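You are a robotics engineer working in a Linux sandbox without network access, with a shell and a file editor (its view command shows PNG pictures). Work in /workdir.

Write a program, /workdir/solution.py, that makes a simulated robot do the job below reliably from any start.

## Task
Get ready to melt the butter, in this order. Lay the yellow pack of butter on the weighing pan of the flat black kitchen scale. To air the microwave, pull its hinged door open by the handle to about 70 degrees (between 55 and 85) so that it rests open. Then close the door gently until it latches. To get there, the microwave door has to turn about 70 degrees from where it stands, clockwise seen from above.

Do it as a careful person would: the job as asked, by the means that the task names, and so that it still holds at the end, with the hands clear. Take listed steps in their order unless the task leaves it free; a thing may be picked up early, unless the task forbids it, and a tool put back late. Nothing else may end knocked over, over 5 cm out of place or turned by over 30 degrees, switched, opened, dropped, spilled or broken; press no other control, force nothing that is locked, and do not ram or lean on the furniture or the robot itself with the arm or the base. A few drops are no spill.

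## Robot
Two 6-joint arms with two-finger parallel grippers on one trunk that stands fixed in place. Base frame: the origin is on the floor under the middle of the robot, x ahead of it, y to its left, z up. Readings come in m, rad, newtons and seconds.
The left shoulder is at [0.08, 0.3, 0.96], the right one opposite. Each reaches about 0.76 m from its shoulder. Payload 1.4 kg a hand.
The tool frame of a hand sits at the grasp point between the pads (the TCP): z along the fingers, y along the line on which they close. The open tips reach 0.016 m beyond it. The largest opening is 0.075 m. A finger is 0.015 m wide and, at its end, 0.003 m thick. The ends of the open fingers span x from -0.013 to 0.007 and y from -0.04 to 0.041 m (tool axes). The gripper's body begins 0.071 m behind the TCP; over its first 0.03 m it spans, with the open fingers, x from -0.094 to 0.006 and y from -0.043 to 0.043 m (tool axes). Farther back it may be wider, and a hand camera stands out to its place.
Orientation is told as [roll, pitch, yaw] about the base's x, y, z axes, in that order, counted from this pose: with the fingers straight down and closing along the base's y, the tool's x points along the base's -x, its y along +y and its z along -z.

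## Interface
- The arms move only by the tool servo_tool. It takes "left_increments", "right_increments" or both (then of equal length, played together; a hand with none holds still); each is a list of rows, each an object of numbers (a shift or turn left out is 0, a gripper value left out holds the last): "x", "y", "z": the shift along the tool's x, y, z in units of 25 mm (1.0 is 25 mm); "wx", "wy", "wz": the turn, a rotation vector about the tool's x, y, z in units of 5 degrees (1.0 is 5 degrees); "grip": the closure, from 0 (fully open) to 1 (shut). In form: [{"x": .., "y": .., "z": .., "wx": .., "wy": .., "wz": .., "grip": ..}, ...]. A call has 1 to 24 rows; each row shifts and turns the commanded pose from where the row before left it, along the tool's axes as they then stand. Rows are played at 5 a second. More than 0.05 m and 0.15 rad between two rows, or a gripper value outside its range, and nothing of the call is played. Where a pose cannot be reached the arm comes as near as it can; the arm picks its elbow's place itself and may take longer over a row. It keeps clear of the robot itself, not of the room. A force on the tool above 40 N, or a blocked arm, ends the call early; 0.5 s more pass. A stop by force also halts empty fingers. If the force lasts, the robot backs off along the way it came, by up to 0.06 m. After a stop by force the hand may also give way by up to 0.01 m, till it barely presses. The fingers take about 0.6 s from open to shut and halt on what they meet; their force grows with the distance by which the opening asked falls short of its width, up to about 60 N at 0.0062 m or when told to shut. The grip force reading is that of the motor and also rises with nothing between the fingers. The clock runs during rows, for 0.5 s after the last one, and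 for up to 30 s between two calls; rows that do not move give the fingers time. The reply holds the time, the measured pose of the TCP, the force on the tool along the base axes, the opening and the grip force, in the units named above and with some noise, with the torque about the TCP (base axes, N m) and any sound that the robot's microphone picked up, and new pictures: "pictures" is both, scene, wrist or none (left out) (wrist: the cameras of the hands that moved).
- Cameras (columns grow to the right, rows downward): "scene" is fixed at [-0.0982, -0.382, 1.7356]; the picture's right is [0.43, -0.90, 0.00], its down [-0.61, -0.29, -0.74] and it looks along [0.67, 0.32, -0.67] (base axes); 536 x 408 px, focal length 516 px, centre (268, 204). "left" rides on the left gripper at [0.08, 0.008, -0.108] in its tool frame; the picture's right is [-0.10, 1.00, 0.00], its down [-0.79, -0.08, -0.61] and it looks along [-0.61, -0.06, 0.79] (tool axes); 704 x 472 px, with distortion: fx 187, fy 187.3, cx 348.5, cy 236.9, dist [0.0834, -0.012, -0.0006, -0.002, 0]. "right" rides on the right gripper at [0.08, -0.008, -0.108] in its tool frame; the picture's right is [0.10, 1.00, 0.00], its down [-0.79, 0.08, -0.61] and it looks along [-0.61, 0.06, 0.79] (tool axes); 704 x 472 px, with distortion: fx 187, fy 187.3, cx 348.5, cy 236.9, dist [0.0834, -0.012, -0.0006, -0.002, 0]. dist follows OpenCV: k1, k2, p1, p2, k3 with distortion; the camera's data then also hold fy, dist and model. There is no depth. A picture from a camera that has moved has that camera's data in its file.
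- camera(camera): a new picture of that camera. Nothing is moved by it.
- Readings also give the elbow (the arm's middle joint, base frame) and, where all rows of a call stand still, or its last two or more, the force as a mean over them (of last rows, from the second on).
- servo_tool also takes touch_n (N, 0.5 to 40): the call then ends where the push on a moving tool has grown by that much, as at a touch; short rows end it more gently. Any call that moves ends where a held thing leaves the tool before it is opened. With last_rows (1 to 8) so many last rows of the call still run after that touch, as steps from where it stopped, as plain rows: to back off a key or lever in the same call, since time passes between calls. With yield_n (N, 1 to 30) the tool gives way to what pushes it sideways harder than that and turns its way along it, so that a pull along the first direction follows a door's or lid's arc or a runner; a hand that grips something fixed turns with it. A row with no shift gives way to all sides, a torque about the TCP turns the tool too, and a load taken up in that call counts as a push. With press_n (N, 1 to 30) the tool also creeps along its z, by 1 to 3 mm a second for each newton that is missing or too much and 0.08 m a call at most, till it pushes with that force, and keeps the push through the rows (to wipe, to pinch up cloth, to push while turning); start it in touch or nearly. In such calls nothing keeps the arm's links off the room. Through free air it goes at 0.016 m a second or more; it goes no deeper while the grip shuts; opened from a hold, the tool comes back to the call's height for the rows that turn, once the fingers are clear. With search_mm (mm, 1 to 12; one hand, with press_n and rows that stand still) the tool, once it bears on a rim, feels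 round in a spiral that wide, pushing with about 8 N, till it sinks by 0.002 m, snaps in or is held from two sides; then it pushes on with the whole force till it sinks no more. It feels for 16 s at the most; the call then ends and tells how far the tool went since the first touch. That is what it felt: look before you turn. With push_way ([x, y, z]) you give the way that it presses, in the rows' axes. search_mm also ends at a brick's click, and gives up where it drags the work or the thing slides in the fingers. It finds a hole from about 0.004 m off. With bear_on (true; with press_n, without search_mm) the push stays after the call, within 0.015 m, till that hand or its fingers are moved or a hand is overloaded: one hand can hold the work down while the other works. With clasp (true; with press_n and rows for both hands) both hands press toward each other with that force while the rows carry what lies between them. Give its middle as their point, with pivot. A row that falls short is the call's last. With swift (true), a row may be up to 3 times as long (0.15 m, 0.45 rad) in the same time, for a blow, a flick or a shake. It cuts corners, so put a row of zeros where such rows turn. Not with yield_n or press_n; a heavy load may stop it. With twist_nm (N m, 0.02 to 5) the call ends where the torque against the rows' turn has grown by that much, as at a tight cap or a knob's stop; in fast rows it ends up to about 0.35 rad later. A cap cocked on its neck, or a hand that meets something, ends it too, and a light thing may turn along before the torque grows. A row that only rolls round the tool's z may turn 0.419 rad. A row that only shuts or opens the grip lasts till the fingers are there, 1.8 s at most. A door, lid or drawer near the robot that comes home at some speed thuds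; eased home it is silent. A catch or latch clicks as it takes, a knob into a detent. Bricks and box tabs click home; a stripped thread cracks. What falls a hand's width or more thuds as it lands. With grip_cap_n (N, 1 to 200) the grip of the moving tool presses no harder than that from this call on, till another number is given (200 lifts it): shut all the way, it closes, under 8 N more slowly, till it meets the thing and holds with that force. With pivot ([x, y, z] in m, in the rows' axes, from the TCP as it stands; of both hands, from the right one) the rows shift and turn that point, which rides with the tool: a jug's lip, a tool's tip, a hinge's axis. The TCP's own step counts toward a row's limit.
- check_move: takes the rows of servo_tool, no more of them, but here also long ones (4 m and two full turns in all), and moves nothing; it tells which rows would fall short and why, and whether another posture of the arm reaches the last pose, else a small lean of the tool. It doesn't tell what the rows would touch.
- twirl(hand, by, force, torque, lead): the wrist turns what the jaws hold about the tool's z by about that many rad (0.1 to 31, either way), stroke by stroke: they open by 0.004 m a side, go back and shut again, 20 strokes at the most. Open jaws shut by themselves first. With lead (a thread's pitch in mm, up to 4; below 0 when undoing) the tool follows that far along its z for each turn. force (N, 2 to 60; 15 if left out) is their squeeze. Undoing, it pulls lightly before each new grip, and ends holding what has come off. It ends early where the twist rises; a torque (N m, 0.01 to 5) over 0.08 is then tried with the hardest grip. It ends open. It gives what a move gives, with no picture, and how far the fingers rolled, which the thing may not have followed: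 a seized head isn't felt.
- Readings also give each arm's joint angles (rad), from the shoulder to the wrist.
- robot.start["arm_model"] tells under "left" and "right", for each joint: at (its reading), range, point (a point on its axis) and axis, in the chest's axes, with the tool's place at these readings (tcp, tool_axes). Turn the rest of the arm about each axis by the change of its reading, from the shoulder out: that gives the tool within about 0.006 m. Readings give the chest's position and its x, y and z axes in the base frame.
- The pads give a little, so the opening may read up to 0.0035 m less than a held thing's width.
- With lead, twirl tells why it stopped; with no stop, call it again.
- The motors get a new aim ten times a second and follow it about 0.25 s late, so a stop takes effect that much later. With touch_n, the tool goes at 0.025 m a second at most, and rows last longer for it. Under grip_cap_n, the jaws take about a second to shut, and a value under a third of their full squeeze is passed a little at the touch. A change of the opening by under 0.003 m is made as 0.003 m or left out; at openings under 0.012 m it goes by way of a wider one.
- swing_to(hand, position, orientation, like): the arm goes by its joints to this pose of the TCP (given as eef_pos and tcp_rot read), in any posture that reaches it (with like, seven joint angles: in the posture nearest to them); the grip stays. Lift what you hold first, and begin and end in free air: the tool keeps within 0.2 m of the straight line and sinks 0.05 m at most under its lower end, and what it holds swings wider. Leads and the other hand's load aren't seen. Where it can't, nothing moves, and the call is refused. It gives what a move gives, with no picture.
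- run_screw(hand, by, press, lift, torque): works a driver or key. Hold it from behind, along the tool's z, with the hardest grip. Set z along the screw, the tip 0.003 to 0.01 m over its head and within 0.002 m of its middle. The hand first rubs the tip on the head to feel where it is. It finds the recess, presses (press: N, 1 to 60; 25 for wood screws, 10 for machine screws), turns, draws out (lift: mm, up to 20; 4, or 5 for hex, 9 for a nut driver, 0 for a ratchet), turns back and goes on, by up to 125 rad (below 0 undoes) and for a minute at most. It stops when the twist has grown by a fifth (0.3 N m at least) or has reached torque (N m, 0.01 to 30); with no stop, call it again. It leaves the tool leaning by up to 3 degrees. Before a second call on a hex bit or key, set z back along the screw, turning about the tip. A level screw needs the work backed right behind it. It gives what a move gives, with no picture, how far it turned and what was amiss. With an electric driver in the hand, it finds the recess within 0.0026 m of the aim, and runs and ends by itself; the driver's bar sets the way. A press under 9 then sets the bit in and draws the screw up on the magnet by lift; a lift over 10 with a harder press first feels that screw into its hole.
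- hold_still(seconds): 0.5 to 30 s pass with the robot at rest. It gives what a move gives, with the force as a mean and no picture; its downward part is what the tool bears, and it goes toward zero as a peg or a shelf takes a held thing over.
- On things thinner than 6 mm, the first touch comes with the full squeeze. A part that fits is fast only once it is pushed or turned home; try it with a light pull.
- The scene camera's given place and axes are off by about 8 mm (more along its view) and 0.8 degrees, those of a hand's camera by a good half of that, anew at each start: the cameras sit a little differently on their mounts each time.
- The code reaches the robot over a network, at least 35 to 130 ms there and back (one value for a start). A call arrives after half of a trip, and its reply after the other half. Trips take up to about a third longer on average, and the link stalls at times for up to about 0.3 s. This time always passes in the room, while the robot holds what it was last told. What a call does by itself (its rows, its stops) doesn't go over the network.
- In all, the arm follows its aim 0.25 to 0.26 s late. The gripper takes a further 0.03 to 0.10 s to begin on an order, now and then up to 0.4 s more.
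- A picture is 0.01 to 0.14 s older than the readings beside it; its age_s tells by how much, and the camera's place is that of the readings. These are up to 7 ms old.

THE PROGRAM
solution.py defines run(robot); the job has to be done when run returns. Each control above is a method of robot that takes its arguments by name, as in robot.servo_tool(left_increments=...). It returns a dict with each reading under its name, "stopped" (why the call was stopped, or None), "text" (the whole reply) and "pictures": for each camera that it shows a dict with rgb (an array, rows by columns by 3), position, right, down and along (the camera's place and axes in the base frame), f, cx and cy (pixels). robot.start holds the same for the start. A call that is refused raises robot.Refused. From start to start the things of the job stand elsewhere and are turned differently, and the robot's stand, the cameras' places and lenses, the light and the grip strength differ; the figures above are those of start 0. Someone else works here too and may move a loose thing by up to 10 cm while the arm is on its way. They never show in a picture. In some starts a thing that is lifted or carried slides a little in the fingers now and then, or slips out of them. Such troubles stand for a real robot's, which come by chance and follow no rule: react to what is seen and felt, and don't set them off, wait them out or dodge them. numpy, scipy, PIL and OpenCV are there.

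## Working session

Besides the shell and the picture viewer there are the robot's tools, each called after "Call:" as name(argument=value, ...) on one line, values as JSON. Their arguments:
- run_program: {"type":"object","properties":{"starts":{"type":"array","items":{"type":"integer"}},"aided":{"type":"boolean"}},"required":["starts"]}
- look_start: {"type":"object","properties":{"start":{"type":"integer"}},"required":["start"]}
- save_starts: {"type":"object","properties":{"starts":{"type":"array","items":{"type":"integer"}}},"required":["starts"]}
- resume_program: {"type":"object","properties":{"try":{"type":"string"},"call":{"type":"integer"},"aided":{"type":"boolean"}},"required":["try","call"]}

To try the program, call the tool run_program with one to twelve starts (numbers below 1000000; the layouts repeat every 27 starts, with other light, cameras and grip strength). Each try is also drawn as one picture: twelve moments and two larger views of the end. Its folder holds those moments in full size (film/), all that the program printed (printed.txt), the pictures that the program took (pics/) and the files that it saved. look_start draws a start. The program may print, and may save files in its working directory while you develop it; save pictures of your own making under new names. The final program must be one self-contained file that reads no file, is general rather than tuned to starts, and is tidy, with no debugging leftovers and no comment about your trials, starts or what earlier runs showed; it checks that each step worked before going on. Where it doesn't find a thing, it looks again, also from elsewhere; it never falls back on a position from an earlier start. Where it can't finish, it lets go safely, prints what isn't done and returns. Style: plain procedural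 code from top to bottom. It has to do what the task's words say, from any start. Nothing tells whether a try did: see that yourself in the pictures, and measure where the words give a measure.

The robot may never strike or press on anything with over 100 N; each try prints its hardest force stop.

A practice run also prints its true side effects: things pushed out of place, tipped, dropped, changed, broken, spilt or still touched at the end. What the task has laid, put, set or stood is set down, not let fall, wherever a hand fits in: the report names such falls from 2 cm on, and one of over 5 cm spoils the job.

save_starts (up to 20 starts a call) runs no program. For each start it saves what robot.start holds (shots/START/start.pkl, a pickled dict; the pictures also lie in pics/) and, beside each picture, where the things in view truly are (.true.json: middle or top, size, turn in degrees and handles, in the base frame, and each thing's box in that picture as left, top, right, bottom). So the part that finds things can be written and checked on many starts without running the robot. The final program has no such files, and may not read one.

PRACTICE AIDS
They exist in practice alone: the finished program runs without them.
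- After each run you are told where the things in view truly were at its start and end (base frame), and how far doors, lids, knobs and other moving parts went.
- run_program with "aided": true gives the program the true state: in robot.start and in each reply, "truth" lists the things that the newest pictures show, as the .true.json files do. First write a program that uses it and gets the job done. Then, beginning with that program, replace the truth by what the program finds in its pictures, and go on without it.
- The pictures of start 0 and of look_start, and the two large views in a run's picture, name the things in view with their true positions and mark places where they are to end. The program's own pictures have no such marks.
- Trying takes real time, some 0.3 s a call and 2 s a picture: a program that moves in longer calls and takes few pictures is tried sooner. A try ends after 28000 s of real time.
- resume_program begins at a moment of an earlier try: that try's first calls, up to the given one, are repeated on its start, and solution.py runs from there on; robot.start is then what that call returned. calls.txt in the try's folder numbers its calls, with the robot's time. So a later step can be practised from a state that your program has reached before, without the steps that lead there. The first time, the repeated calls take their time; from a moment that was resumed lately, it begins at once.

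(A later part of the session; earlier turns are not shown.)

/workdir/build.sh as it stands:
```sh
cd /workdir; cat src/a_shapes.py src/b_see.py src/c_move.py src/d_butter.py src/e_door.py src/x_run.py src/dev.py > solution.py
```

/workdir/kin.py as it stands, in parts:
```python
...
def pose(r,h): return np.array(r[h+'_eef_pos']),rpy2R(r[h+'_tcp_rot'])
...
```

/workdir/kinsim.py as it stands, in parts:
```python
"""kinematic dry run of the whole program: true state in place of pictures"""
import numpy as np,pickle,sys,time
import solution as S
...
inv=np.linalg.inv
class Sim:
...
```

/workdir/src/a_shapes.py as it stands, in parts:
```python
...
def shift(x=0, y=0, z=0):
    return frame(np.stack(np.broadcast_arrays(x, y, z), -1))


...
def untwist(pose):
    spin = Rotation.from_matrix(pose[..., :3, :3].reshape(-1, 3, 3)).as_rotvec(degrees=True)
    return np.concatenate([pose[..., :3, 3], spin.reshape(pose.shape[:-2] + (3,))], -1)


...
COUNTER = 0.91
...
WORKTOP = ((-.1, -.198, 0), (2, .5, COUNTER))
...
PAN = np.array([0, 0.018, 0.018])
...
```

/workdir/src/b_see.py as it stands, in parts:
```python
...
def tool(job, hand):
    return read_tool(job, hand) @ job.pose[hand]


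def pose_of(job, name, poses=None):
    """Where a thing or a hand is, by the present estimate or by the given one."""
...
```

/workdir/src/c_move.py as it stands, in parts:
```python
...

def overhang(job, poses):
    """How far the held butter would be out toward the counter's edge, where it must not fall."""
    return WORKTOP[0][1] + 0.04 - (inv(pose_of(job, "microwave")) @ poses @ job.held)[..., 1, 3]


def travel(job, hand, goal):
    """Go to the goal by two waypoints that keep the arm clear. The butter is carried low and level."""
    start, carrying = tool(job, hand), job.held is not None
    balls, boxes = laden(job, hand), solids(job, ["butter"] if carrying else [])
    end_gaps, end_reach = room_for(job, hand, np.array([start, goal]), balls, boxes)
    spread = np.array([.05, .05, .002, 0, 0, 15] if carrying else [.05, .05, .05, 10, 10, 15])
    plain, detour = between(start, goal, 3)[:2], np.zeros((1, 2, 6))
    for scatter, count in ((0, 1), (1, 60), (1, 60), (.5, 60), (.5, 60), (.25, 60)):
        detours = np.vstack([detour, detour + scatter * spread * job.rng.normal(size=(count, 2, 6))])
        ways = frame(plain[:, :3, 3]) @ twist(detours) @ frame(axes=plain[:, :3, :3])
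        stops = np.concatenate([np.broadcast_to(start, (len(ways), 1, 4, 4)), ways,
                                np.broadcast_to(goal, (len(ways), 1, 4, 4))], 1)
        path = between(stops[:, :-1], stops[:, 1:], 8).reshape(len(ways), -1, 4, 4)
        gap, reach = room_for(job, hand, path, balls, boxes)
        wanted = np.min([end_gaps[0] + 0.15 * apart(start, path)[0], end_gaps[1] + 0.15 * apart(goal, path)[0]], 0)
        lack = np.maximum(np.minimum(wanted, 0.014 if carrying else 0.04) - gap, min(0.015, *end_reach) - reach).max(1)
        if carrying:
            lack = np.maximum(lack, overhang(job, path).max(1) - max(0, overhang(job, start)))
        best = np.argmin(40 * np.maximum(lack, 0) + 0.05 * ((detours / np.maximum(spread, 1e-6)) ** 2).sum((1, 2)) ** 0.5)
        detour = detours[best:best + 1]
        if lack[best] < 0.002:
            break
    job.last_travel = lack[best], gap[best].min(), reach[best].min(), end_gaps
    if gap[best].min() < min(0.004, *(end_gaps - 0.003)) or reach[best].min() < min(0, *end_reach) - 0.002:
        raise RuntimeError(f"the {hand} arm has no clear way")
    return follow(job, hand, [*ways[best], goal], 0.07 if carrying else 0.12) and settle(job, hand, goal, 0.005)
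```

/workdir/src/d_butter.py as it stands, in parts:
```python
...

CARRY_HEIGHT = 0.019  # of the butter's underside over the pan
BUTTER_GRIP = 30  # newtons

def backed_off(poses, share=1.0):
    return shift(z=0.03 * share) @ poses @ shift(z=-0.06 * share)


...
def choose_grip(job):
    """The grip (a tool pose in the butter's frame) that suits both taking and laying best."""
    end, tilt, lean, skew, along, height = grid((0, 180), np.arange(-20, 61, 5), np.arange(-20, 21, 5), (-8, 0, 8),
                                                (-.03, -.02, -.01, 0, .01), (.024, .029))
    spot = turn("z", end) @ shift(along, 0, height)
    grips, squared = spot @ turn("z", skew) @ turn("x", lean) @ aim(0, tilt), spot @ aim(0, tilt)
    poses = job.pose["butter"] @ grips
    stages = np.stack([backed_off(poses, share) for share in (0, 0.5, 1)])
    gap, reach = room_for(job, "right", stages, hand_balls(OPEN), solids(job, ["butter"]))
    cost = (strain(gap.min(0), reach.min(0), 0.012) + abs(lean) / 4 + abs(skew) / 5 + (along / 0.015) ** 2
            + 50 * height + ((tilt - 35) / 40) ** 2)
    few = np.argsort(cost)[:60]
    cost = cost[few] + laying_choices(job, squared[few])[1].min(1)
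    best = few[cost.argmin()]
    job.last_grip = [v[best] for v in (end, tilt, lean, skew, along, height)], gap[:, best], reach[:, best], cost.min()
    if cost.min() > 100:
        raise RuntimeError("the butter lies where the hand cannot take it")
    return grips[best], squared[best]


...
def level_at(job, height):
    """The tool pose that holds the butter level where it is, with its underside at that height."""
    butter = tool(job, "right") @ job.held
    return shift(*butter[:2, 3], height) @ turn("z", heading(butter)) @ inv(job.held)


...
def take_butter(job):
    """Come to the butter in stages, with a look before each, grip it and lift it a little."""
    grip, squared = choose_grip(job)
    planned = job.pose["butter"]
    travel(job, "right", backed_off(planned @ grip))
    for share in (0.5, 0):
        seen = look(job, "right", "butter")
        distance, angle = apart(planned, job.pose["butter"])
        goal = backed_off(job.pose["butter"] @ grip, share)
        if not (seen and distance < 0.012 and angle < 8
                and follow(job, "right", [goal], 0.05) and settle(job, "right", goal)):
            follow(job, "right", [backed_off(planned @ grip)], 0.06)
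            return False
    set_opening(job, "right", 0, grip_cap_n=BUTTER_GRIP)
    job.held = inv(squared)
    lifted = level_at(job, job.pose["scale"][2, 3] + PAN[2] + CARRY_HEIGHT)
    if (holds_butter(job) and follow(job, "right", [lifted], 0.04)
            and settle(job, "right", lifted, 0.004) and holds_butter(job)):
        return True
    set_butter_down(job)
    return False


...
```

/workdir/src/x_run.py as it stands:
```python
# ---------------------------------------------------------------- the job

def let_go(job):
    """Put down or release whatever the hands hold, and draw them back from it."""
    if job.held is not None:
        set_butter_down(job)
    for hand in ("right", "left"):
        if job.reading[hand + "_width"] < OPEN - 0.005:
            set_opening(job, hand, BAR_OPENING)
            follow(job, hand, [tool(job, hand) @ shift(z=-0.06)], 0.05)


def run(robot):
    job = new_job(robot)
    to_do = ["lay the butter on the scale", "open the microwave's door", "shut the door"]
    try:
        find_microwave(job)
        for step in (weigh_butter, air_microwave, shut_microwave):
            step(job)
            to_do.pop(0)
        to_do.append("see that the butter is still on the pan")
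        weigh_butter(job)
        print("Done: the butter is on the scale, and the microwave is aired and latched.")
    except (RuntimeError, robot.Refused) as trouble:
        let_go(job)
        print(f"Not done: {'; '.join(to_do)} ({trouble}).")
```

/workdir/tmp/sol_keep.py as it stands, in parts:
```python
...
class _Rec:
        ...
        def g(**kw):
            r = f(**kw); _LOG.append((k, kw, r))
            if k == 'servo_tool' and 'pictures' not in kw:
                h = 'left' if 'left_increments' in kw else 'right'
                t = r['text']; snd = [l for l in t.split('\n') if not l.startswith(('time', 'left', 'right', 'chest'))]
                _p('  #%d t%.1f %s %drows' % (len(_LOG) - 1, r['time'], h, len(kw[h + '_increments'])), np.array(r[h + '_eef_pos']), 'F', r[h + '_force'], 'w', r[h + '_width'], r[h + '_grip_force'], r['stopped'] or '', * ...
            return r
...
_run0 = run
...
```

```bash
cd /workdir; cat > t20.py <<'E'
from kinsim import *
import warnings;warnings.simplefilter('ignore')
S.air_microwave=S.shut_microwave=lambda j:None
cg=S.choose_grip
def spy(job):
    try: return cg(job)
    finally: g=job.last_grip;print(np.array(g[0]),g[1],g[2],g[3])
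S.choose_grip=spy
fo=S.follow
def f(job,hand,goals,*a,**k):
    s=job.robot;s.worst={};r=fo(job,hand,goals,*a,**k);print('   ',{k:(round(v[0]*1000),round(v[1]*1000)) for k,v in s.worst.items()},getattr(job,'last_travel','') if len(goals)==3 else '');return r
S.follow=f
for n in map(int,sys.argv[3:]):
    s=Sim(n,int(sys.argv[1])*100+n,int(sys.argv[2]));print(n,S.untwist(s.err['right']),S.untwist(inv(s.M)@s.B)[[0,1,5]]);S._run0(s)
E
python t20.py 0 0 3 6 9 | sed 's/np.float64//g'
```

```text
3 [-0.0081 -0.0009 -0.0035  7.3106  0.4967 -0.7758] [  0.3394  -0.0622 -41.    ]
    {'find_mr': (37, 21)} 
    {'find_mr': (103, 27)} 
    {'travelr': (164, 52)} ((-0.03743080405612673), (0.16374166975080207), (0.05243080405612673), array([0.192 , 0.1637]))
[180.     50.      0.      0.     -0.02    0.029] [0.0146 0.0145 0.0331] [0.0014 0.011  0.0174] 5.763067529357697
    {'travelr': (33, 17)} ((1.3183898417423734e-16), (0.033102541606211386), (0.017360547956786154), array([0.1637, 0.0331]))
    {'take_br': (15, 11)} 
    {'take_br': (13, 1)} 
    {'take_br': (13, -11)} 
    {'carry': (-3, -7)} ((-0.00320355873101367), (-0.005631594946457437), (-0.007769979236968871), array([-0.0126,  0.019 ]))
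    {'set_bur': (13, 64)} 
    {'set_bur': (22, 73)} 
    {'travelr': (54, 52)} ((-0.00892711089007222), (0.04892711089007222), (0.0524308040561264), array([0.0449, 0.1637]))
Done: the butter is on the scale, and the microwave is aired and latched.
6 [ 0.0026  0.006   0.0012  1.2128  0.3932 -2.3625] [ 0.4879 -0.1089 40.    ]
    {'find_mr': (72, 21)} 
    {'find_mr': (81, 23)} 
    {'travelr': (150, 49)} ((-0.0342891760945877), (0.1637416697508023), (0.0492891760945877), array([0.1786, 0.1637]))
[180.     45.    -10.     -8.      0.      0.029] [0.0071 0.0361 0.0491] [0.074  0.0516 0.0204] 7.0953805278900655
    {'travelr': (43, 20)} ((-0.0029114474570689566), (0.04291144745706896), (0.02037952203317117), array([0.1499, 0.0429]))
    {'take_br': (36, 27)} 
    {'take_br': (7, 57)} 
    {'take_br': (-6, 4)} 
    {'carry': (7, 12)} ((-0.003476494906221742), (0.00351229144740145), (0.01034756029661218), array([-0.0061,  0.019 ]))
    {'set_bur': (6, 80)} 
    {'set_bur': (15, 59)} 
    {'travelr': (59, 49)} ((-0.00895528945012724), (0.04895528945012724), (0.04928917609458767), array([0.0429, 0.1499]))
Done: the butter is on the scale, and the microwave is aired and latched.
9 [ 0.0017  0.001  -0.0016 -1.8973 -4.4716  3.1029] [  0.3486  -0.094  -41.    ]
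    {'find_mr': (38, 21)} 
    {'find_mr': (104, 27)} 
    {'travelr': (164, 36)} ((-0.021019074727659952), (0.1637416697508025), (0.03601907472765995), array([0.1979, 0.1637]))
[180.     50.      0.      0.      0.      0.029] [0.0138 0.0341 0.0503] [0.0651 0.0707 0.0726] 1.5906250000000002
    {'travelr': (44, 46)} ((-0.004114550100452134), (0.044114550100452135), (0.04092963427949614), array([0.1637, 0.0441]))
    {'take_br': (34, 71)} 
    {'take_br': (14, 65)} 
    {'take_br': (12, 49)} 
    {'carry': (4, 60)} ((0.0007003890206011363), (0.003664208122854555), (0.06049092868017236), array([0.0024, 0.019 ]))
    {'set_bur': (13, 66)} 
    {'set_bur': (22, 70)} 
    {'travelr': (48, 36)} ((-0.005811769457918357), (0.04581176945791836), (0.03601907472765998), array([0.0441, 0.1637]))
Done: the butter is on the scale, and the microwave is aired and latched.
```

```bash
cd /workdir; python - <<'E'
s=open('src/c_move.py').read()
s=s.replace('''def overhang(job, poses):
    """How far the held butter would be out toward the counter's edge, where it must not fall."""
    return WORKTOP[0][1] + 0.04 - (inv(pose_of(job, "microwave")) @ poses @ job.held)[..., 1, 3]
''','''def exposure(job, poses):
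    """By how much the held butter would be too high or too near the counter's edge, if it fell."""
    butter = inv(pose_of(job, "microwave")) @ poses @ job.held
    return np.maximum(WORKTOP[0][1] + 0.04 - butter[..., 1, 3], butter[..., 2, 3] - COUNTER - 0.041)
''').replace("overhang(","exposure(").replace("[.05, .05, .002, 0, 0, 15]","[.04, .04, .008, 0, 0, 15]").replace("is carried low and level","is carried low")
open('src/c_move.py','w').write(s)
s=open('src/d_butter.py').read()
s=s.replace("stages = np.stack([backed_off(poses, share) for share in (0, 0.5, 1)])","stages = np.stack([poses, shift(z=LIFT) @ poses, backed_off(poses, 0.5), backed_off(poses)])")
s=s.replace("""lifted = level_at(job, job.pose["scale"][2, 3] + PAN[2] + CARRY_HEIGHT)""","""lifted = shift(z=LIFT) @ tool(job, "right")""")
s=s.replace("CARRY_HEIGHT = 0.019  # of the butter's underside over the pan\n","LIFT = 0.016  # of the butter's underside over the counter, when it is taken\nCARRY_HEIGHT = 0.019  # and over the pan, when it gets there\n")
open('src/d_butter.py','w').write(s)
E
sh build.sh; sed -i 's/^import numpy as np,pickle,sys,time/import numpy as np,pickle,sys,time,warnings;warnings.simplefilter("ignore")/' kinsim.py
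export OMP_NUM_THREADS=1 OPENBLAS_NUM_THREADS=1; (python kinsim.py 1 1 $(seq 0 26) > tmp/k1.txt 2>&1 &  python kinsim.py 2 1 $(seq 0 26) > tmp/k2.txt 2>&1; wait); cat tmp/k1.txt tmp/k2.txt | sed 's/find_mr [0-9/]* //; s/th 0 //'
```

```text
0 Done calls 13 travelr 22/40 take_br 10/89 carry 14/39 set_bur 8/20 5s
1 Done calls 14 travelr 53/33 take_br 13/39 carry 12/78 set_bur 11/62 7s
2 Done calls 13 travelr 44/67 take_br 8/150 carry 13/115 set_bur 13/160 5s
3 Done calls 14 travelr 44/33 take_br 15/19 carry 18/29 set_bur 13/31 3s
4 Done calls 14 travelr 37/1 take_br 8/4 carry 17/28 set_bur 6/157 3s
5 Done calls 14 travelr 55/54 take_br 12/80 carry 17/36 set_bur 11/68 5s
6 Done calls 13 travelr 32/15 take_br 10/22 carry 14/73 set_bur 8/54 5s
7 Done calls 13 travelr 53/65 take_br 13/78 carry 15/70 set_bur 11/65 4s
8 Done calls 14 travelr 47/45 take_br 14/70 carry 16/43 set_bur 12/37 3s
9 Done calls 14 travelr 18/32 take_br 13/20 carry 13/31 set_bur 12/30 4s
10 Done calls 13 travelr 50/32 take_br 13/59 carry 15/22 set_bur 11/24 3s
11 Done calls 14 travelr 50/32 take_br 13/57 carry 13/18 set_bur 11/20 3s
12 Done calls 14 travelr 21/52 take_br 8/34 carry 8/44 set_bur 9/122 4s
13 Done calls 14 travelr 38/18 take_br 12/22 carry 13/48 set_bur 10/123 4s
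14 Done calls 13 travelr 35/16 take_br 10/18 carry 15/34 set_bur 8/105 3s
15 Done calls 14 travelr 46/54 take_br 13/112 carry 14/91 set_bur 11/77 5s
16 Done calls 13 travelr 44/60 take_br 15/118 carry 16/33 set_bur 13/34 3s
17 Not done: lay the butter on the scale; open the microwave's door; shut the door (the butter lies where the hand cannot take it). calls 3 travelr 164/43 2s
18 Done calls 14 travelr 51/38 take_br 13/51 carry 14/38 set_bur 11/33 3s
19 Done calls 14 travelr 31/11 take_br 2/14 carry 11/48 set_bur 0/119 2s
20 Done calls 13 travelr 53/48 take_br 13/104 carry 17/94 set_bur 11/83 4s
21 Done calls 14 travelr 8/39 take_br 2/100 carry 4/109 set_bur 0/107 5s
22 Done calls 14 travelr 44/40 take_br 15/152 carry 12/13 set_bur 13/14 3s
23 Done calls 14 travelr 41/29 take_br 15/31 carry 17/41 set_bur 13/85 3s
24 Done calls 13 travelr 40/42 take_br 12/41 carry 13/48 set_bur 12/37 3s
25 Not done: lay the butter on the scale; open the microwave's door; shut the door (the butter lies where the hand cannot take it). calls 3 travelr 164/39 1s
26 Done calls 14 travelr 48/37 take_br 13/91 carry 14/53 set_bur 11/44 4s
0 Not done: lay the butter on the scale; open the microwave's door; shut the door (the butter lies where the hand cannot take it). calls 3 travelr 150/61 4s
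1 Done calls 13 travelr 50/49 take_br 13/90 carry 14/114 set_bur 11/114 6s
2 Done calls 13 travelr 53/23 take_br 13/27 carry 13/37 set_bur 11/57 4s
3 Not done: lay the butter on the scale; open the microwave's door; shut the door (the butter lies where the hand cannot take it). calls 3 travelr 164/47 2s
4 Done calls 13 travelr 37/12 take_br 8/16 carry 18/35 set_bur 6/163 3s
5 Done calls 13 travelr 50/25 take_br 13/28 carry 15/53 set_bur 11/72 4s
6 Done calls 13 travelr 40/19 take_br 8/26 carry 13/55 set_bur 6/94 4s
7 Done calls 13 travelr 53/55 take_br 13/58 carry 16/71 set_bur 11/64 5s
8 Done calls 14 travelr 33/22 take_br 15/15 carry 14/21 set_bur 13/47 3s
9 Done calls 14 travelr 26/37 take_br 1/36 carry 9/45 set_bur -1/117 4s
10 Done calls 13 travelr 47/39 take_br 14/57 carry 16/31 set_bur 12/32 3s
11 Done calls 13 travelr 47/33 take_br 14/40 carry 13/18 set_bur 12/20 3s
12 Done calls 14 travelr 41/42 take_br 11/56 carry 16/66 set_bur 9/102 3s
13 Done calls 14 travelr 40/23 take_br 15/26 carry 17/51 set_bur 13/131 4s
14 Done calls 13 travelr 41/28 take_br 15/30 carry 15/44 set_bur 13/105 3s
15 Done calls 14 travelr 44/44 take_br 7/92 carry 12/103 set_bur 9/113 4s
16 Done calls 13 travelr 47/49 take_br 12/119 carry 4/27 set_bur 12/28 3s
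17 Done calls 14 travelr 9/45 take_br 3/81 carry 4/85 set_bur 3/75 5s
18 Done calls 13 travelr 52/57 take_br 13/85 carry 16/54 set_bur 11/49 4s
19 Done calls 14 travelr 6/22 take_br 4/25 carry 16/38 set_bur 2/20 3s
20 Done calls 13 travelr 55/60 take_br 10/106 carry 14/80 set_bur 11/65 6s
21 Done calls 14 travelr 52/36 take_br 13/38 carry 16/42 set_bur 11/21 4s
22 Done calls 13 travelr 44/46 take_br 15/158 carry 15/18 set_bur 13/19 3s
23 Done calls 14 travelr 37/20 take_br 16/19 carry 4/37 set_bur 6/102 3s
24 Done calls 13 travelr 44/59 take_br 15/89 carry 14/79 set_bur 13/71 4s
25 Done calls 13 travelr 39/20 take_br 15/22 carry 15/26 set_bur 12/63 4s
26 Done calls 14 travelr 48/54 take_br 13/73 carry 16/81 set_bur 11/70 5s
```

```bash
cd /workdir; ls; cat build.sh; wc -l src/*.py solution.py
```

```text
ba.py
build.sh
fake.py
kin.py
kinsim.py
mont.py
pics
plan.py
rect.py
replay.py
runs
shots
solution.py
src
start0
t1.py
t10.py
t11.py
t12.py
t13.py
t14.py
t15.py
t16.py
t17.py
t18.py
t19.py
t2.py
t20.py
t3.py
t4.py
t5.py
t6.py
t7.py
t8.py
t9.py
tab.py
tab2.py
tmp
vis.py
cd /workdir; cat src/a_shapes.py src/b_see.py src/c_move.py src/d_butter.py src/e_door.py src/x_run.py src/dev.py > solution.py
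  179 src/a_shapes.py
  357 src/b_see.py
  144 src/c_move.py
  152 src/d_butter.py
   35 src/dev.py
  114 src/e_door.py
   26 src/x_run.py
    8 src/x_survey.py
 1007 solution.py
 2022 total
```

```bash
cd /workdir; cat src/a_shapes.py src/b_see.py
```

```text
"""Lay the butter on the scale, air the microwave, and shut its door again.

Poses are 4x4 matrices in the base frame, in metres and degrees. The things are found by
fitting their outlines to the pictures. The same fit tells how far each hand truly lies from
its readings, so all moves are planned for the true hand.
"""
import itertools
from types import SimpleNamespace

import cv2
import numpy as np
from numpy.linalg import inv, norm
from scipy.ndimage import map_coordinates
from scipy.spatial.transform import Rotation


# ---------------------------------------------------------------- poses

def frame(origin=(0, 0, 0), axes=np.eye(3)):
    origin, axes = np.asarray(origin, float), np.asarray(axes, float)
    pose = np.zeros(np.broadcast_shapes(origin.shape[:-1], axes.shape[:-2]) + (4, 4))
    pose[..., :3, :3], pose[..., :3, 3], pose[..., 3, 3] = axes, origin, 1
    return pose


def shift(x=0, y=0, z=0):
    return frame(np.stack(np.broadcast_arrays(x, y, z), -1))


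def twist(step):
    """The pose for a shift and a rotation vector (degrees), six numbers in all."""
    step = np.asarray(step, float)
    axes = Rotation.from_rotvec(step[..., 3:].reshape(-1, 3), degrees=True).as_matrix()
    return frame(step[..., :3], axes.reshape(step.shape[:-1] + (3, 3)))


def untwist(pose):
    spin = Rotation.from_matrix(pose[..., :3, :3].reshape(-1, 3, 3)).as_rotvec(degrees=True)
    return np.concatenate([pose[..., :3, 3], spin.reshape(pose.shape[:-2] + (3,))], -1)


def turn(axis, angle):
    return twist(np.multiply.outer(angle, np.eye(6)[3 + "xyz".index(axis)]))


def heading(pose):
    return np.degrees(np.arctan2(pose[..., 1, 0], pose[..., 0, 0]))


def place(pose, points):
    return np.asarray(points) @ np.swapaxes(pose[..., :3, :3], -1, -2) + pose[..., None, :3, 3]


def between(start, goal, count):
    """Evenly spaced poses after start, up to and with goal."""
    shares = np.arange(1, count + 1)[:, None] / count
    return start[..., None, :, :] @ twist(untwist(inv(start) @ goal)[..., None, :] * shares)


def apart(one, other):
    """The distance and the angle between two poses."""
    step = untwist(inv(one) @ other)
    return norm(step[..., :3], axis=-1), norm(step[..., 3:], axis=-1)


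def aim(yaw, tilt):
    """A tool whose fingers are raised by tilt from straight down, toward the heading yaw."""
    return turn("z", yaw) @ turn("y", 180 - np.asarray(tilt))


def grid(*choices):
    return np.array(list(itertools.product(*choices)), float).T


# ---------------------------------------------------------------- shapes

def edge(start, end, inward, count, faces=((0, -1, 0), (0, 0, 0))):
    """Samples of an edge: a point, one along the edge, one on its dark side, and the normals
    of the two faces that meet there. The edge shows where just one of them is seen."""
    start, end, inward = (np.array(v, float) for v in (start, end, inward))
    points = np.linspace(start, end, count + 2)[1:-1]
    ahead = points + 0.001 * (end - start) / norm(end - start)
    inside = points + 0.001 * inward / norm(inward)
    return np.stack(np.broadcast_arrays(points, ahead, inside, *np.array(faces, float)), 1)


def dark_panel(left, right, low, high, y, across, up):
    return np.concatenate([edge((left, y, low), (right, y, low), (0, 0, 1), across),
                           edge((left, y, high), (right, y, high), (0, 0, -1), across),
                           edge((left, y, low), (left, y, high), (1, 0, 0), up),
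                           edge((right, y, low), (right, y, high), (-1, 0, 0), up)])


def box_edges(low, high, axes, spacing, corner):
    """The edges of a box that run along the given axes, short of its rounded corners."""
    middle, half, edges = np.add(low, high) / 2, np.subtract(high, low) / 2, []
    for axis, (a, b) in itertools.product(axes, itertools.product((-1, 1), repeat=2)):
        along, one, other = np.roll(np.eye(3), -axis, 0) * [[1], [a], [b]]
        centre, reach = middle + (one + other) * half, along * (half - corner)
        edges.append(edge(centre - reach, centre + reach, -one - other,
                          round(2 * half[axis] / spacing), (one, other)))
    return np.concatenate(edges)


def finger_edges(hand):
    """The outline of the open fingers as their own camera sees it."""
    lines = [((-.0065, -.0375, .0108), (-.0164, -.0375, -.0004), -1, 4),
             ((-.0164, -.0375, -.0004), (-.0332, -.0375, -.0293), -1, 9),
             ((-.0087, .0375, .0121), (-.018, .0375, .002), 1, 4),
             ((-.018, .0375, .002), (-.0436, .0375, -.0362), 1, 9)]
    for side in (-1, 1):
        lines += [((.004, side * .0433, .0054), (.004, side * .0452, -.0052), -side, 4),
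                  ((.004, side * .047, -.012), (.004, side * .0593, -.041), -side, 10)]
    edges = np.concatenate([edge(a, b, (0, dark, 0), count, ((1, 0, 0), (0, 0, 0)))
                            for a, b, dark, count in lines])
    return edges * (1, 1 if hand == "right" else -1, 1)


COUNTER = 0.91
OPEN = 0.075

# The microwave's frame: origin on the floor under the hinge, x to the right along its front,
# y into it. The door's frame is the same, turned about the hinge.
DISPLAY = np.array([0.431, 0, 1.1585])
BAR = np.array([0.347, -0.038, 1.061])
BAR_WIDTH = 0.012
CASE = ((-.005, .03, .9), (.486, .4, 1.2))
PANEL = ((.375, 0, .9), (.486, .1, 1.2))
DIAL = ((.41, -.024, 1.045), (.453, 0, 1.089))
KEYS = ((.393, -.005, .95), (.47, 0, .968))
SLAB = ((-.005, 0, .92), (.372, .03, 1.2))
HANDLE = ((.341, -.044, .97), (.353, -.032, 1.153))
POSTS = [((.342, -.04, z - .005), (.352, 0, z + .005)) for z in (.991, 1.131)]
WORKTOP = ((-.1, -.198, 0), (2, .5, COUNTER))
OVEN_FRONT = ((-.1, -.26, 0), (2, 0, .85))
WALL = ((-1, -2, 0), (-.073, 1, 2))
SHELF = ((-.1, -2, 1.185), (.187, -.475, 1.5))
CUPBOARD = ((-.1, .08, 1.36), (1, .5, 2))

# The scale and the butter have their origin in the middle of their underside.
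SCALE = ((-.085, -.11, 0), (.085, .11, .018))
TARE = ((.044, -.096, .018), (.064, -.076, .021))
PAN = np.array([0, 0.018, 0.018])
BUTTER = ((-.05, -.031, 0), (.05, .031, .04))

PANEL_EDGES = np.concatenate([dark_panel(.389, .473, 1.142, 1.175, 0, 8, 4),
                              dark_panel(.394, .425, .951, .967, -.003, 5, 3),
                              dark_panel(.438, .469, .951, .967, -.003, 5, 3),
                              edge((.3773, 0, .93), (.3773, 0, 1.19), (-1, 0, 0), 16)])
DOOR_EDGES = dark_panel(.0437, .318, .971, 1.155, 0, 20, 14)
LCD_FACE = ((0, 0, 1), (0, 0, 0))
SCALE_EDGES = np.concatenate(
    [box_edges((-.084, -.1085, .01), (.084, .1085, .0165), (0, 1), .014, .012)]
    + [edge((-.03, y, .018), (.03, y, .018), (0, out, 0), 6, LCD_FACE)
       for y, out in ((-.0972, -1), (-.073, 1))]
    + [edge((x, -.0972, .018), (x, -.073, .018), (x, 0, 0), 3, LCD_FACE) for x in (-.03, .03)])
BUTTER_EDGES = box_edges((-.0492, -.0302, .0008), (.0492, .0302, .0392), (0, 1, 2), .006, .002)

# The arm: shoulder, link lengths, and the offset of the TCP from the roll axis.
SHOULDER = {"right": np.array([0.06, -0.3, 0.96]), "left": np.array([0.06, 0.3, 0.96])}
UPPER_ARM, FOREARM, WRIST, HAND, OFFSET = 0.264, 0.2522, 0.074, 0.1665, 0.044
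LINK_RADII = np.array([.05, .06, .065, .065, .063, .058, .054, .05, .047, .045, .04, .04])


def hand_balls(width):
    """Balls (x, y, z, radius) that fill the camera, the gripper's body and the fingers."""
    balls = [(.087, 0, -.117, .022), (.05, 0, -.12, .012), (.015, 0, -.122, .012),
             (-.044, 0, -.12, .034)]
    balls += [(x, y, -.086, .016) for x in (-.006, -.044, -.082) for y in (-.031, 0, .031)]
    for z, back, radius in ((.013, -.004, .003), (0, -.016, .0035), (-.012, -.024, .005),
                            (-.026, -.033, .008), (-.042, -.05, .011), (-.062, -.094, .0125)):
        for x in np.linspace(back + radius, .007 - radius, int((.007 - back) / radius / 2.5) + 1):
            balls += [(x, side * (width / 2 + radius), z, radius) for side in (-1, 1)]
    return np.array(balls)


BUTTER_BALLS = grid(np.linspace(-.042, .042, 6), (-.023, 0, .023), (.008, .032), (.008,)).T


# ---------------------------------------------------------------- what is known

# Each of these has a pose and six rows in one joint covariance. For the hands and cameras the
# pose is the step from where they are read to where they truly are; the microwave's pose is
# kept at its display, and the door's is its turn about the hinge.
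UNKNOWNS = ("right", "left", "scene", "right camera", "left camera",
            "microwave", "door", "scale", "butter")


def rows_of(name):
    return slice(6 * UNKNOWNS.index(name), 6 * UNKNOWNS.index(name) + 6)


def assume(job, name, pose, spread):
    """Start anew on one unknown, from a pose and the spread of its six numbers."""
    job.pose[name], rows = pose, rows_of(name)
    job.cov[rows], job.cov[:, rows] = 0, 0
    job.cov[rows, rows] = np.diag(np.square(spread))


def doubt(job, name, spread):
    job.cov[rows_of(name), rows_of(name)] += np.diag(np.square(spread))


def new_job(robot):
    size = 6 * len(UNKNOWNS)
    job = SimpleNamespace(robot=robot, reading=robot.start, pose={}, cov=np.zeros((size, size)),
                          found=set(), held=None, heard="", rng=np.random.default_rng(0))
    for name in UNKNOWNS:
        assume(job, name, frame(), [0] * 6)
    for hand in ("right", "left"):
        doubt(job, hand, [.005] * 3 + [2.5] * 3)
        doubt(job, hand + " camera", [.003] * 3 + [.3] * 3)
    doubt(job, "scene", [.008] * 3 + [.7] * 3)
    return job


def read_tool(job, hand):
    spin = Rotation.from_euler("xyz", job.reading[hand + "_tcp_rot"]).as_matrix()
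    return frame(job.reading[hand + "_eef_pos"], spin) @ aim(0, 0)


def tool(job, hand):
    return read_tool(job, hand) @ job.pose[hand]


def pose_of(job, name, poses=None):
    """Where a thing or a hand is, by the present estimate or by the given one."""
    poses = poses or job.pose
    if name in ("right", "left"):
        return read_tool(job, name) @ poses[name]
    if name == "microwave":
        return poses[name] @ shift(-DISPLAY[0])
    if name == "door":
        return pose_of(job, "microwave", poses) @ poses[name]
    return poses[name]


def door_angle(job):
    return -heading(job.pose["door"])


def solids(job, without=()):
    """The boxes (pose, low corner, high corner) that the things fill."""
    parts = {"microwave": [CASE, PANEL, DIAL, KEYS], "door": [SLAB] + POSTS, "handle": [HANDLE],
             "room": [WORKTOP, OVEN_FRONT, WALL, SHELF, CUPBOARD],
             "scale": [SCALE, TARE], "butter": [BUTTER]}
    owner = {"handle": "door", "room": "microwave"}
    return [(pose_of(job, owner.get(part, part)), *box) for part, boxes in parts.items()
            if owner.get(part, part) in job.found and part not in without for box in boxes]


# ---------------------------------------------------------------- pictures

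def photograph(job, camera):
    """Take a picture and prepare it: darkness, yellowness, and the pixels that are of use."""
    if camera == "scene":
        reply = job.robot.camera(camera=camera)
    else:
        reply = job.reading = job.robot.servo_tool(**{camera + "_increments": [{}]}, pictures="wrist")
    view = SimpleNamespace(name=camera, **reply["pictures"][camera])
    view.given = frame(view.position, Rotation.from_matrix(
        np.column_stack([view.right, view.down, view.along])).as_matrix())
    view.rgb = view.rgb.astype(np.float32)
    view.rgb *= 130 / np.median(view.rgb, (0, 1))
    grey = view.rgb.mean(2)
    view.dark = -grey / (cv2.GaussianBlur(grey, (0, 0), 12) + 15)
    view.yellow = (view.rgb[..., :2].mean(2) - view.rgb[..., 2]) / 100
    view.clear = np.zeros(grey.shape, np.uint8)
    view.clear[3:-3, 3:-3] = 1
    if camera != "scene":
        view.mount = inv(read_tool(job, camera)) @ view.given
        mask_own_hand(job, view)
    return view


def camera_pose(job, view, poses=None):
    poses = poses or job.pose
    if view.name == "scene":
        return view.given @ poses["scene"]
    return pose_of(job, view.name, poses) @ view.mount @ poses[view.name + " camera"]


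def project(view, points):
    """Pixels of points that are given in the camera's axes."""
    depth = np.maximum(points[..., 2], 0.001)
    x, y = points[..., 0] / depth, points[..., 1] / depth
    k1, k2, p1, p2, k3 = map(float, getattr(view, "dist", [0] * 5))
    r2 = np.minimum(x * x + y * y, 5)
    gain = 1 + r2 * (k1 + r2 * (k2 + r2 * k3))
    u = view.f * (x * gain + 2 * p1 * x * y + p2 * (r2 + 2 * x * x)) + view.cx
    v = getattr(view, "fy", view.f) * (y * gain + p1 * (r2 + 2 * y * y) + 2 * p2 * x * y) + view.cy
    return np.stack([u, v], -1) - 0.5


def pick(image, pixels):
    pixels = pixels.astype(np.float32)
    return cv2.remap(image, pixels[..., 0], pixels[..., 1], cv2.INTER_LINEAR)


def mask_own_hand(job, view):
    half = job.reading[view.name + "_width"] / 2
    hulls = [grid((-.094, .008), (-.05, .05), (-.1, -.066)).T,
             grid((-.074, -.014), (-.034, .034), (-.18, -.1)).T]
    for side in (-1, 1):
        hulls.append(np.array([(x, side * (half + y), z) for x, y, z in (
            (.007, 0, .016), (.007, .005, .016), (-.006, 0, .016), (-.04, 0, -.036),
            (-.094, 0, -.071), (.006, .026, -.048), (.006, .026, -.071), (.006, 0, -.071))]))
    to_camera = inv(view.mount @ job.pose[view.name + " camera"])
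    for hull in hulls:
        outline = cv2.convexHull(project(view, place(to_camera, hull)).round().astype(np.int32))
        cv2.fillConvexPoly(view.clear, outline, 0)
        cv2.polylines(view.clear, [outline], True, 0, 9)


def in_sight(job, view, points, boxes):
    """Which points (base frame) show in the picture and lie behind none of the boxes."""
    camera = camera_pose(job, view)
    local = place(inv(camera), points)
    seen = (local[:, 2] > 0.4 * norm(local, axis=1)) & (pick(view.clear, project(view, local)[None])[0] > 0)
    for pose, low, high in boxes:
        eye = place(inv(pose), camera[None, :3, 3])
        ray = place(inv(pose), points) - eye + 1e-9
        hits = np.stack([(low - eye) / ray, (high - eye) / ray])
        enter, leave = hits.min(0).max(1), hits.max(0).min(1)
        seen &= (enter > leave) | (leave < 0) | (enter > 1 - 0.006 / norm(ray, axis=1))
    return seen


# ---------------------------------------------------------------- fitting outlines

def outline_in(job, view, parts, steps):
    """For each step of the unknowns: the pixels of the edge samples, their normals toward the
    dark side, and whether they belong to the outline."""
    names = {view.name, view.name + " camera", "microwave", *parts} & set(UNKNOWNS)
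    poses = {name: job.pose[name] @ twist(steps[:, rows_of(name)]) for name in names}
    to_camera = inv(camera_pose(job, view, poses))
    pixels, shown = [], []
    for name, edges in parts.items():
        pose = to_camera @ pose_of(job, name, poses)
        local = place(pose, edges[:, :3].reshape(-1, 3)).reshape(len(steps), -1, 3, 3)
        eye = inv(pose)[:, None, :3, 3] - edges[:, 0]
        facing = np.einsum("knj,nfj->knf", eye, edges[:, 3:]) > 0
        pixels.append(project(view, local))
        shown.append((facing[..., 0] != facing[..., 1]) & (local[..., 0, 2] > 0.02))
    pixels = np.concatenate(pixels, 1)
    normals = (pixels[:, :, 1] - pixels[:, :, 0])[..., ::-1] * (1, -1)
    normals *= np.sign(((pixels[:, :, 2] - pixels[:, :, 0]) * normals).sum(-1))[..., None]
    normals /= norm(normals, axis=-1, keepdims=True) + 1e-12
    return pixels[:, :, 0], normals, np.concatenate(shown, 1)


def rough_fits(job, view, parts, image, clear, basis, count):
    """The few draws from the present doubt whose outlines lie best on the picture's edges."""
    sparse = {name: edges[::2] for name, edges in parts.items()}
    draws = 1.3 * job.rng.normal(size=(count, basis.shape[1]))
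    for blur, spread in ((5, .3), (3.5, .15), (2.5, .08), (1.5, 0)):
        soft = cv2.GaussianBlur(image, (0, 0), blur)
        slope = np.stack(np.gradient(soft)[::-1], -1) * blur
        slope *= (clear / (norm(slope, axis=-1) + 0.1))[..., None]
        scores = []
        for some in np.array_split(draws, len(draws) // 500 + 1):
            pixels, normals, shown = outline_in(job, view, sparse, some @ basis.T)
            match = ((pick(slope, pixels) * normals).sum(-1) * shown).sum(1)
            scores.append(match / (shown.sum(1) + 1) - 0.002 * (some ** 2).sum(1))
        best = draws[np.argsort(-np.concatenate(scores))[:count // 50]]
        brood = np.repeat(best, 20, 0)
        draws = np.concatenate([best, brood + spread * job.rng.normal(size=brood.shape)])
    return best[:3]


def nearest_edges(image, pixels, normals, span):
    """How far along its normal each sample is from the picture's edge, and the edge's contrast."""
    steps = np.arange(-span - 1, span + 1.25, 0.5)
    sideways = normals[:, None, None, ::-1] * (1, -1) * np.array([-1, 0, 1])[:, None]
    spots = pixels[:, None, None] + steps[:, None, None] * normals[:, None, None] + sideways
    profile = map_coordinates(image, [spots[..., 1], spots[..., 0]], order=1, mode="nearest").mean(2)
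    rise, steps = profile[:, 4:] - profile[:, :-4], steps[2:-2]
    peaks = (rise[:, 1:-1] >= rise[:, :-2]) & (rise[:, 1:-1] >= rise[:, 2:])
    top = 1 + np.argmax(rise[:, 1:-1] * peaks * np.exp(-0.5 * (steps[1:-1] / span) ** 2), 1)
    before, at, after = (rise[np.arange(len(rise)), top + k] for k in (-1, 0, 1))
    fine = 0.25 * (before - after) / np.minimum(before - 2 * at + after, -1e-6)
    return steps[top] + np.clip(fine, -0.25, 0.25), at * peaks[np.arange(len(rise)), top - 1]


def fine_fit(job, view, parts, image, basis, draw, usable):
    """Draw an outline onto the edges near it. Gives the fit, its weight and the samples met."""
    size = basis.shape[1]
    for span in (8, 5, 4, 3, 2, 2):
        nudged = np.vstack([draw, draw + 0.001 * np.eye(size)])
        pixels, normals, shown = outline_in(job, view, parts, nudged @ basis.T)
        slopes = ((pixels[1:] - pixels[0]) * normals[0]).sum(-1).T / 0.001
        offsets, contrast = nearest_edges(image, pixels[0], normals[0], span)
        used, change = shown[0] & usable, np.zeros(size)
        for _ in range(5):
            weights = (used & (contrast > 0.08)) / (1 + (4 * (offsets - slopes @ change) / span) ** 2) / 2
            weight = slopes.T @ (slopes * weights[:, None]) + np.eye(size)
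            change = np.linalg.solve(weight, slopes.T @ (weights * offsets) - draw)
        draw = draw + change
    return draw, weight, used, used & (contrast > 0.08) & (abs(offsets - slopes @ change) < 1.4)


def fit(job, view, parts, count=1000):
    """Fit the outlines of the parts to the picture. If they match, learn from it."""
    image = view.yellow if "butter" in parts else view.dark
    own_fingers = view.name in parts
    values, vectors = np.linalg.eigh(job.cov)
    basis = (vectors * np.sqrt(abs(values)))[:, values > 1e-10]
    clear = np.ones_like(view.clear) if own_fingers else view.clear
    best = None
    for draw in [np.zeros(basis.shape[1]), *rough_fits(job, view, parts, image, clear, basis, count)]:
        trial = SimpleNamespace(**vars(job))
        trial.pose = {name: job.pose[name] @ twist(basis[rows_of(name)] @ draw) for name in UNKNOWNS}
        points = np.concatenate([place(pose_of(trial, name), edges[:, 0]) for name, edges in parts.items()])
        usable = own_fingers | in_sight(trial, view, points, solids(trial, {"room", *parts} - {"microwave", "door"}))
        draw, weight, used, met = fine_fit(job, view, parts, image, basis, draw, usable)
        merit = met.sum() - 0.3 * used.sum() - 0.5 * draw @ draw
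        if best is None or merit > best[0]:
            best = merit, draw, weight, used.sum(), met.sum()
    _, draw, weight, used, met = best
    job.last_fit = used, met, draw @ draw
    if met < 16 or met < (0.7 if own_fingers else 0.62) * used or draw @ draw > 40:
        return False
    job.pose = {name: job.pose[name] @ twist(basis[rows_of(name)] @ draw) for name in UNKNOWNS}
    job.cov = basis @ inv(weight) @ basis.T
    return True


# ---------------------------------------------------------------- finding the things

FRONT = {"microwave": PANEL_EDGES, "door": DOOR_EDGES}
OUTLINES = {"scale": SCALE_EDGES, "butter": BUTTER_EDGES}


def ray_to_display(job, view):
    """The camera's place and its line of sight to the microwave's cyan digits, or None."""
    red, green, blue = np.moveaxis(view.rgb, 2, 0)
    cyan = np.clip(np.minimum(green, blue) - red - abs(green - blue) - 12, 0, None) * view.clear
    cyan = cv2.GaussianBlur(cyan * (cv2.erode(red, np.ones((7, 7))) < 60), (0, 0), 6)
    if cyan.max() < 0.5:
        return None
    row, column = np.unravel_index(cyan.argmax(), cyan.shape)
    lens = np.array([[view.f, 0, view.cx], [0, view.f, view.cy], [0, 0, 1]])
    flat = cv2.undistortPoints(np.array([[[column, row]]], float), lens, getattr(view, "dist", None))
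    camera = camera_pose(job, view)
    ray = camera[:3, :3] @ np.append(flat, 1)
    return camera[:3, 3], ray / norm(ray)


def spot_microwave(job, view):
    """Search the microwave's front along the line of sight to its display."""
    sight = ray_to_display(job, view)
    if sight is None:
        return False
    eye, ray = sight
    bearing = np.degrees(np.arctan2(ray[1], ray[0]))
    for distance, slant in itertools.product((0.4, 0.55, 0.28), (-45, -10, 25)):
        x, y = eye[:2] + distance * ray[:2] / norm(ray[:2])
        along = np.array([-np.sin(np.radians(-slant)), np.cos(np.radians(slant))])
        assume(job, "microwave", shift(x, y) @ turn("z", bearing + slant - 90), [.012, .012, .002, 0, 0, 12])
        corner = rows_of("microwave").start
        job.cov[corner:corner + 2, corner:corner + 2] += 0.06 ** 2 * np.outer(along, along)
        job.found |= {"microwave", "door"}
        if fit(job, view, FRONT, 6000):
            return True
    job.found.clear()
    return False


def likely_places(job, view, name):
    """The places on the counter that look most like the yellow butter or the black scale."""
    x, y = np.meshgrid(np.arange(0, 0.95, 0.006), np.arange(-0.22, 0.3, 0.006))
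    points = place(pose_of(job, "microwave"), np.column_stack([x.ravel(), y.ravel(), np.full(x.size, COUNTER + 0.02)]))
    seen = in_sight(job, view, points, solids(job, ("room", "scale", "butter"))).reshape(x.shape)
    colours = pick(view.rgb, project(view, place(inv(camera_pose(job, view)), points)).reshape(*x.shape, 2))
    grey = colours.mean(2)
    if name == "butter":
        alike, radius = colours[..., :2].min(2) > 1.7 * colours[..., 2] + 12, 4
    else:
        alike, radius = grey < 0.45 * np.percentile(grey[seen], 75) if seen.any() else seen, 9
    score = cv2.GaussianBlur((alike & seen).astype(np.float32), (0, 0), radius, borderType=cv2.BORDER_CONSTANT)
    places = []
    while score.max() > 0.2 and len(places) < 3:
        row, column = np.unravel_index(score.argmax(), score.shape)
        places.append(points[score.argmax(), :2])
        cv2.circle(score, (int(column), int(row)), 2 * radius, 0, -1)
    return places


def rests_on_scale(job, point):
    x, y, _ = place(inv(job.pose["scale"]), [point])[0]
    return "scale" in job.found and abs(x) < SCALE[1][0] and abs(y) < SCALE[1][1]


def spot(job, view, name):
    """Find the scale or the butter: near where it last was, or else anywhere on the counter."""
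    parts = {name: OUTLINES[name]}
    last = job.pose[name]
    if name in job.found:
        doubt(job, name, [.004, .004, .001, 0, 0, 3])
        if fit(job, view, parts):
            return True
    for x, y in likely_places(job, view, name):
        z = COUNTER + (PAN[2] if name == "butter" and rests_on_scale(job, (x, y, COUNTER)) else 0)
        yaw = heading(pose_of(job, "microwave"))
        for spread in ([.015, .015, .002, 0, 0, 45], [.015, .015, .008, 6, 6, 45]):
            assume(job, name, shift(x, y, z) @ turn("z", yaw), spread)
            if fit(job, view, parts, 4000):
                job.found.add(name)
                return True
    assume(job, name, last, [.01, .01, .002, 0, 0, 5])
    return False


def spot_in_hand(job, view):
    """Find how the butter lies between the fingers."""
    assume(job, "butter", tool(job, "right") @ job.held, [.008, .002, .004, 2, 6, 2])
    seen = fit(job, view, {"butter": BUTTER_EDGES}, 2000)
    job.held = inv(tool(job, "right")) @ job.pose["butter"]
    return seen


def look(job, camera, *names):
    """Take a picture, and tell whether it shows all the named things."""
    view = photograph(job, camera)
    if camera != "scene" and job.reading[camera + "_width"] > OPEN - 0.002:
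        fit(job, view, {camera: finger_edges(camera)})
    seen = {"microwave": fit(job, view, FRONT, 2000) if job.found else spot_microwave(job, view)}
    for name in names:
        if name == "butter" and job.held is not None:
            seen[name] = spot_in_hand(job, view)
        elif name != "microwave":
            seen[name] = bool(job.found) and spot(job, view, name)
    job.seen = {name for name in seen if seen[name]}
    return job.seen >= set(names)
```

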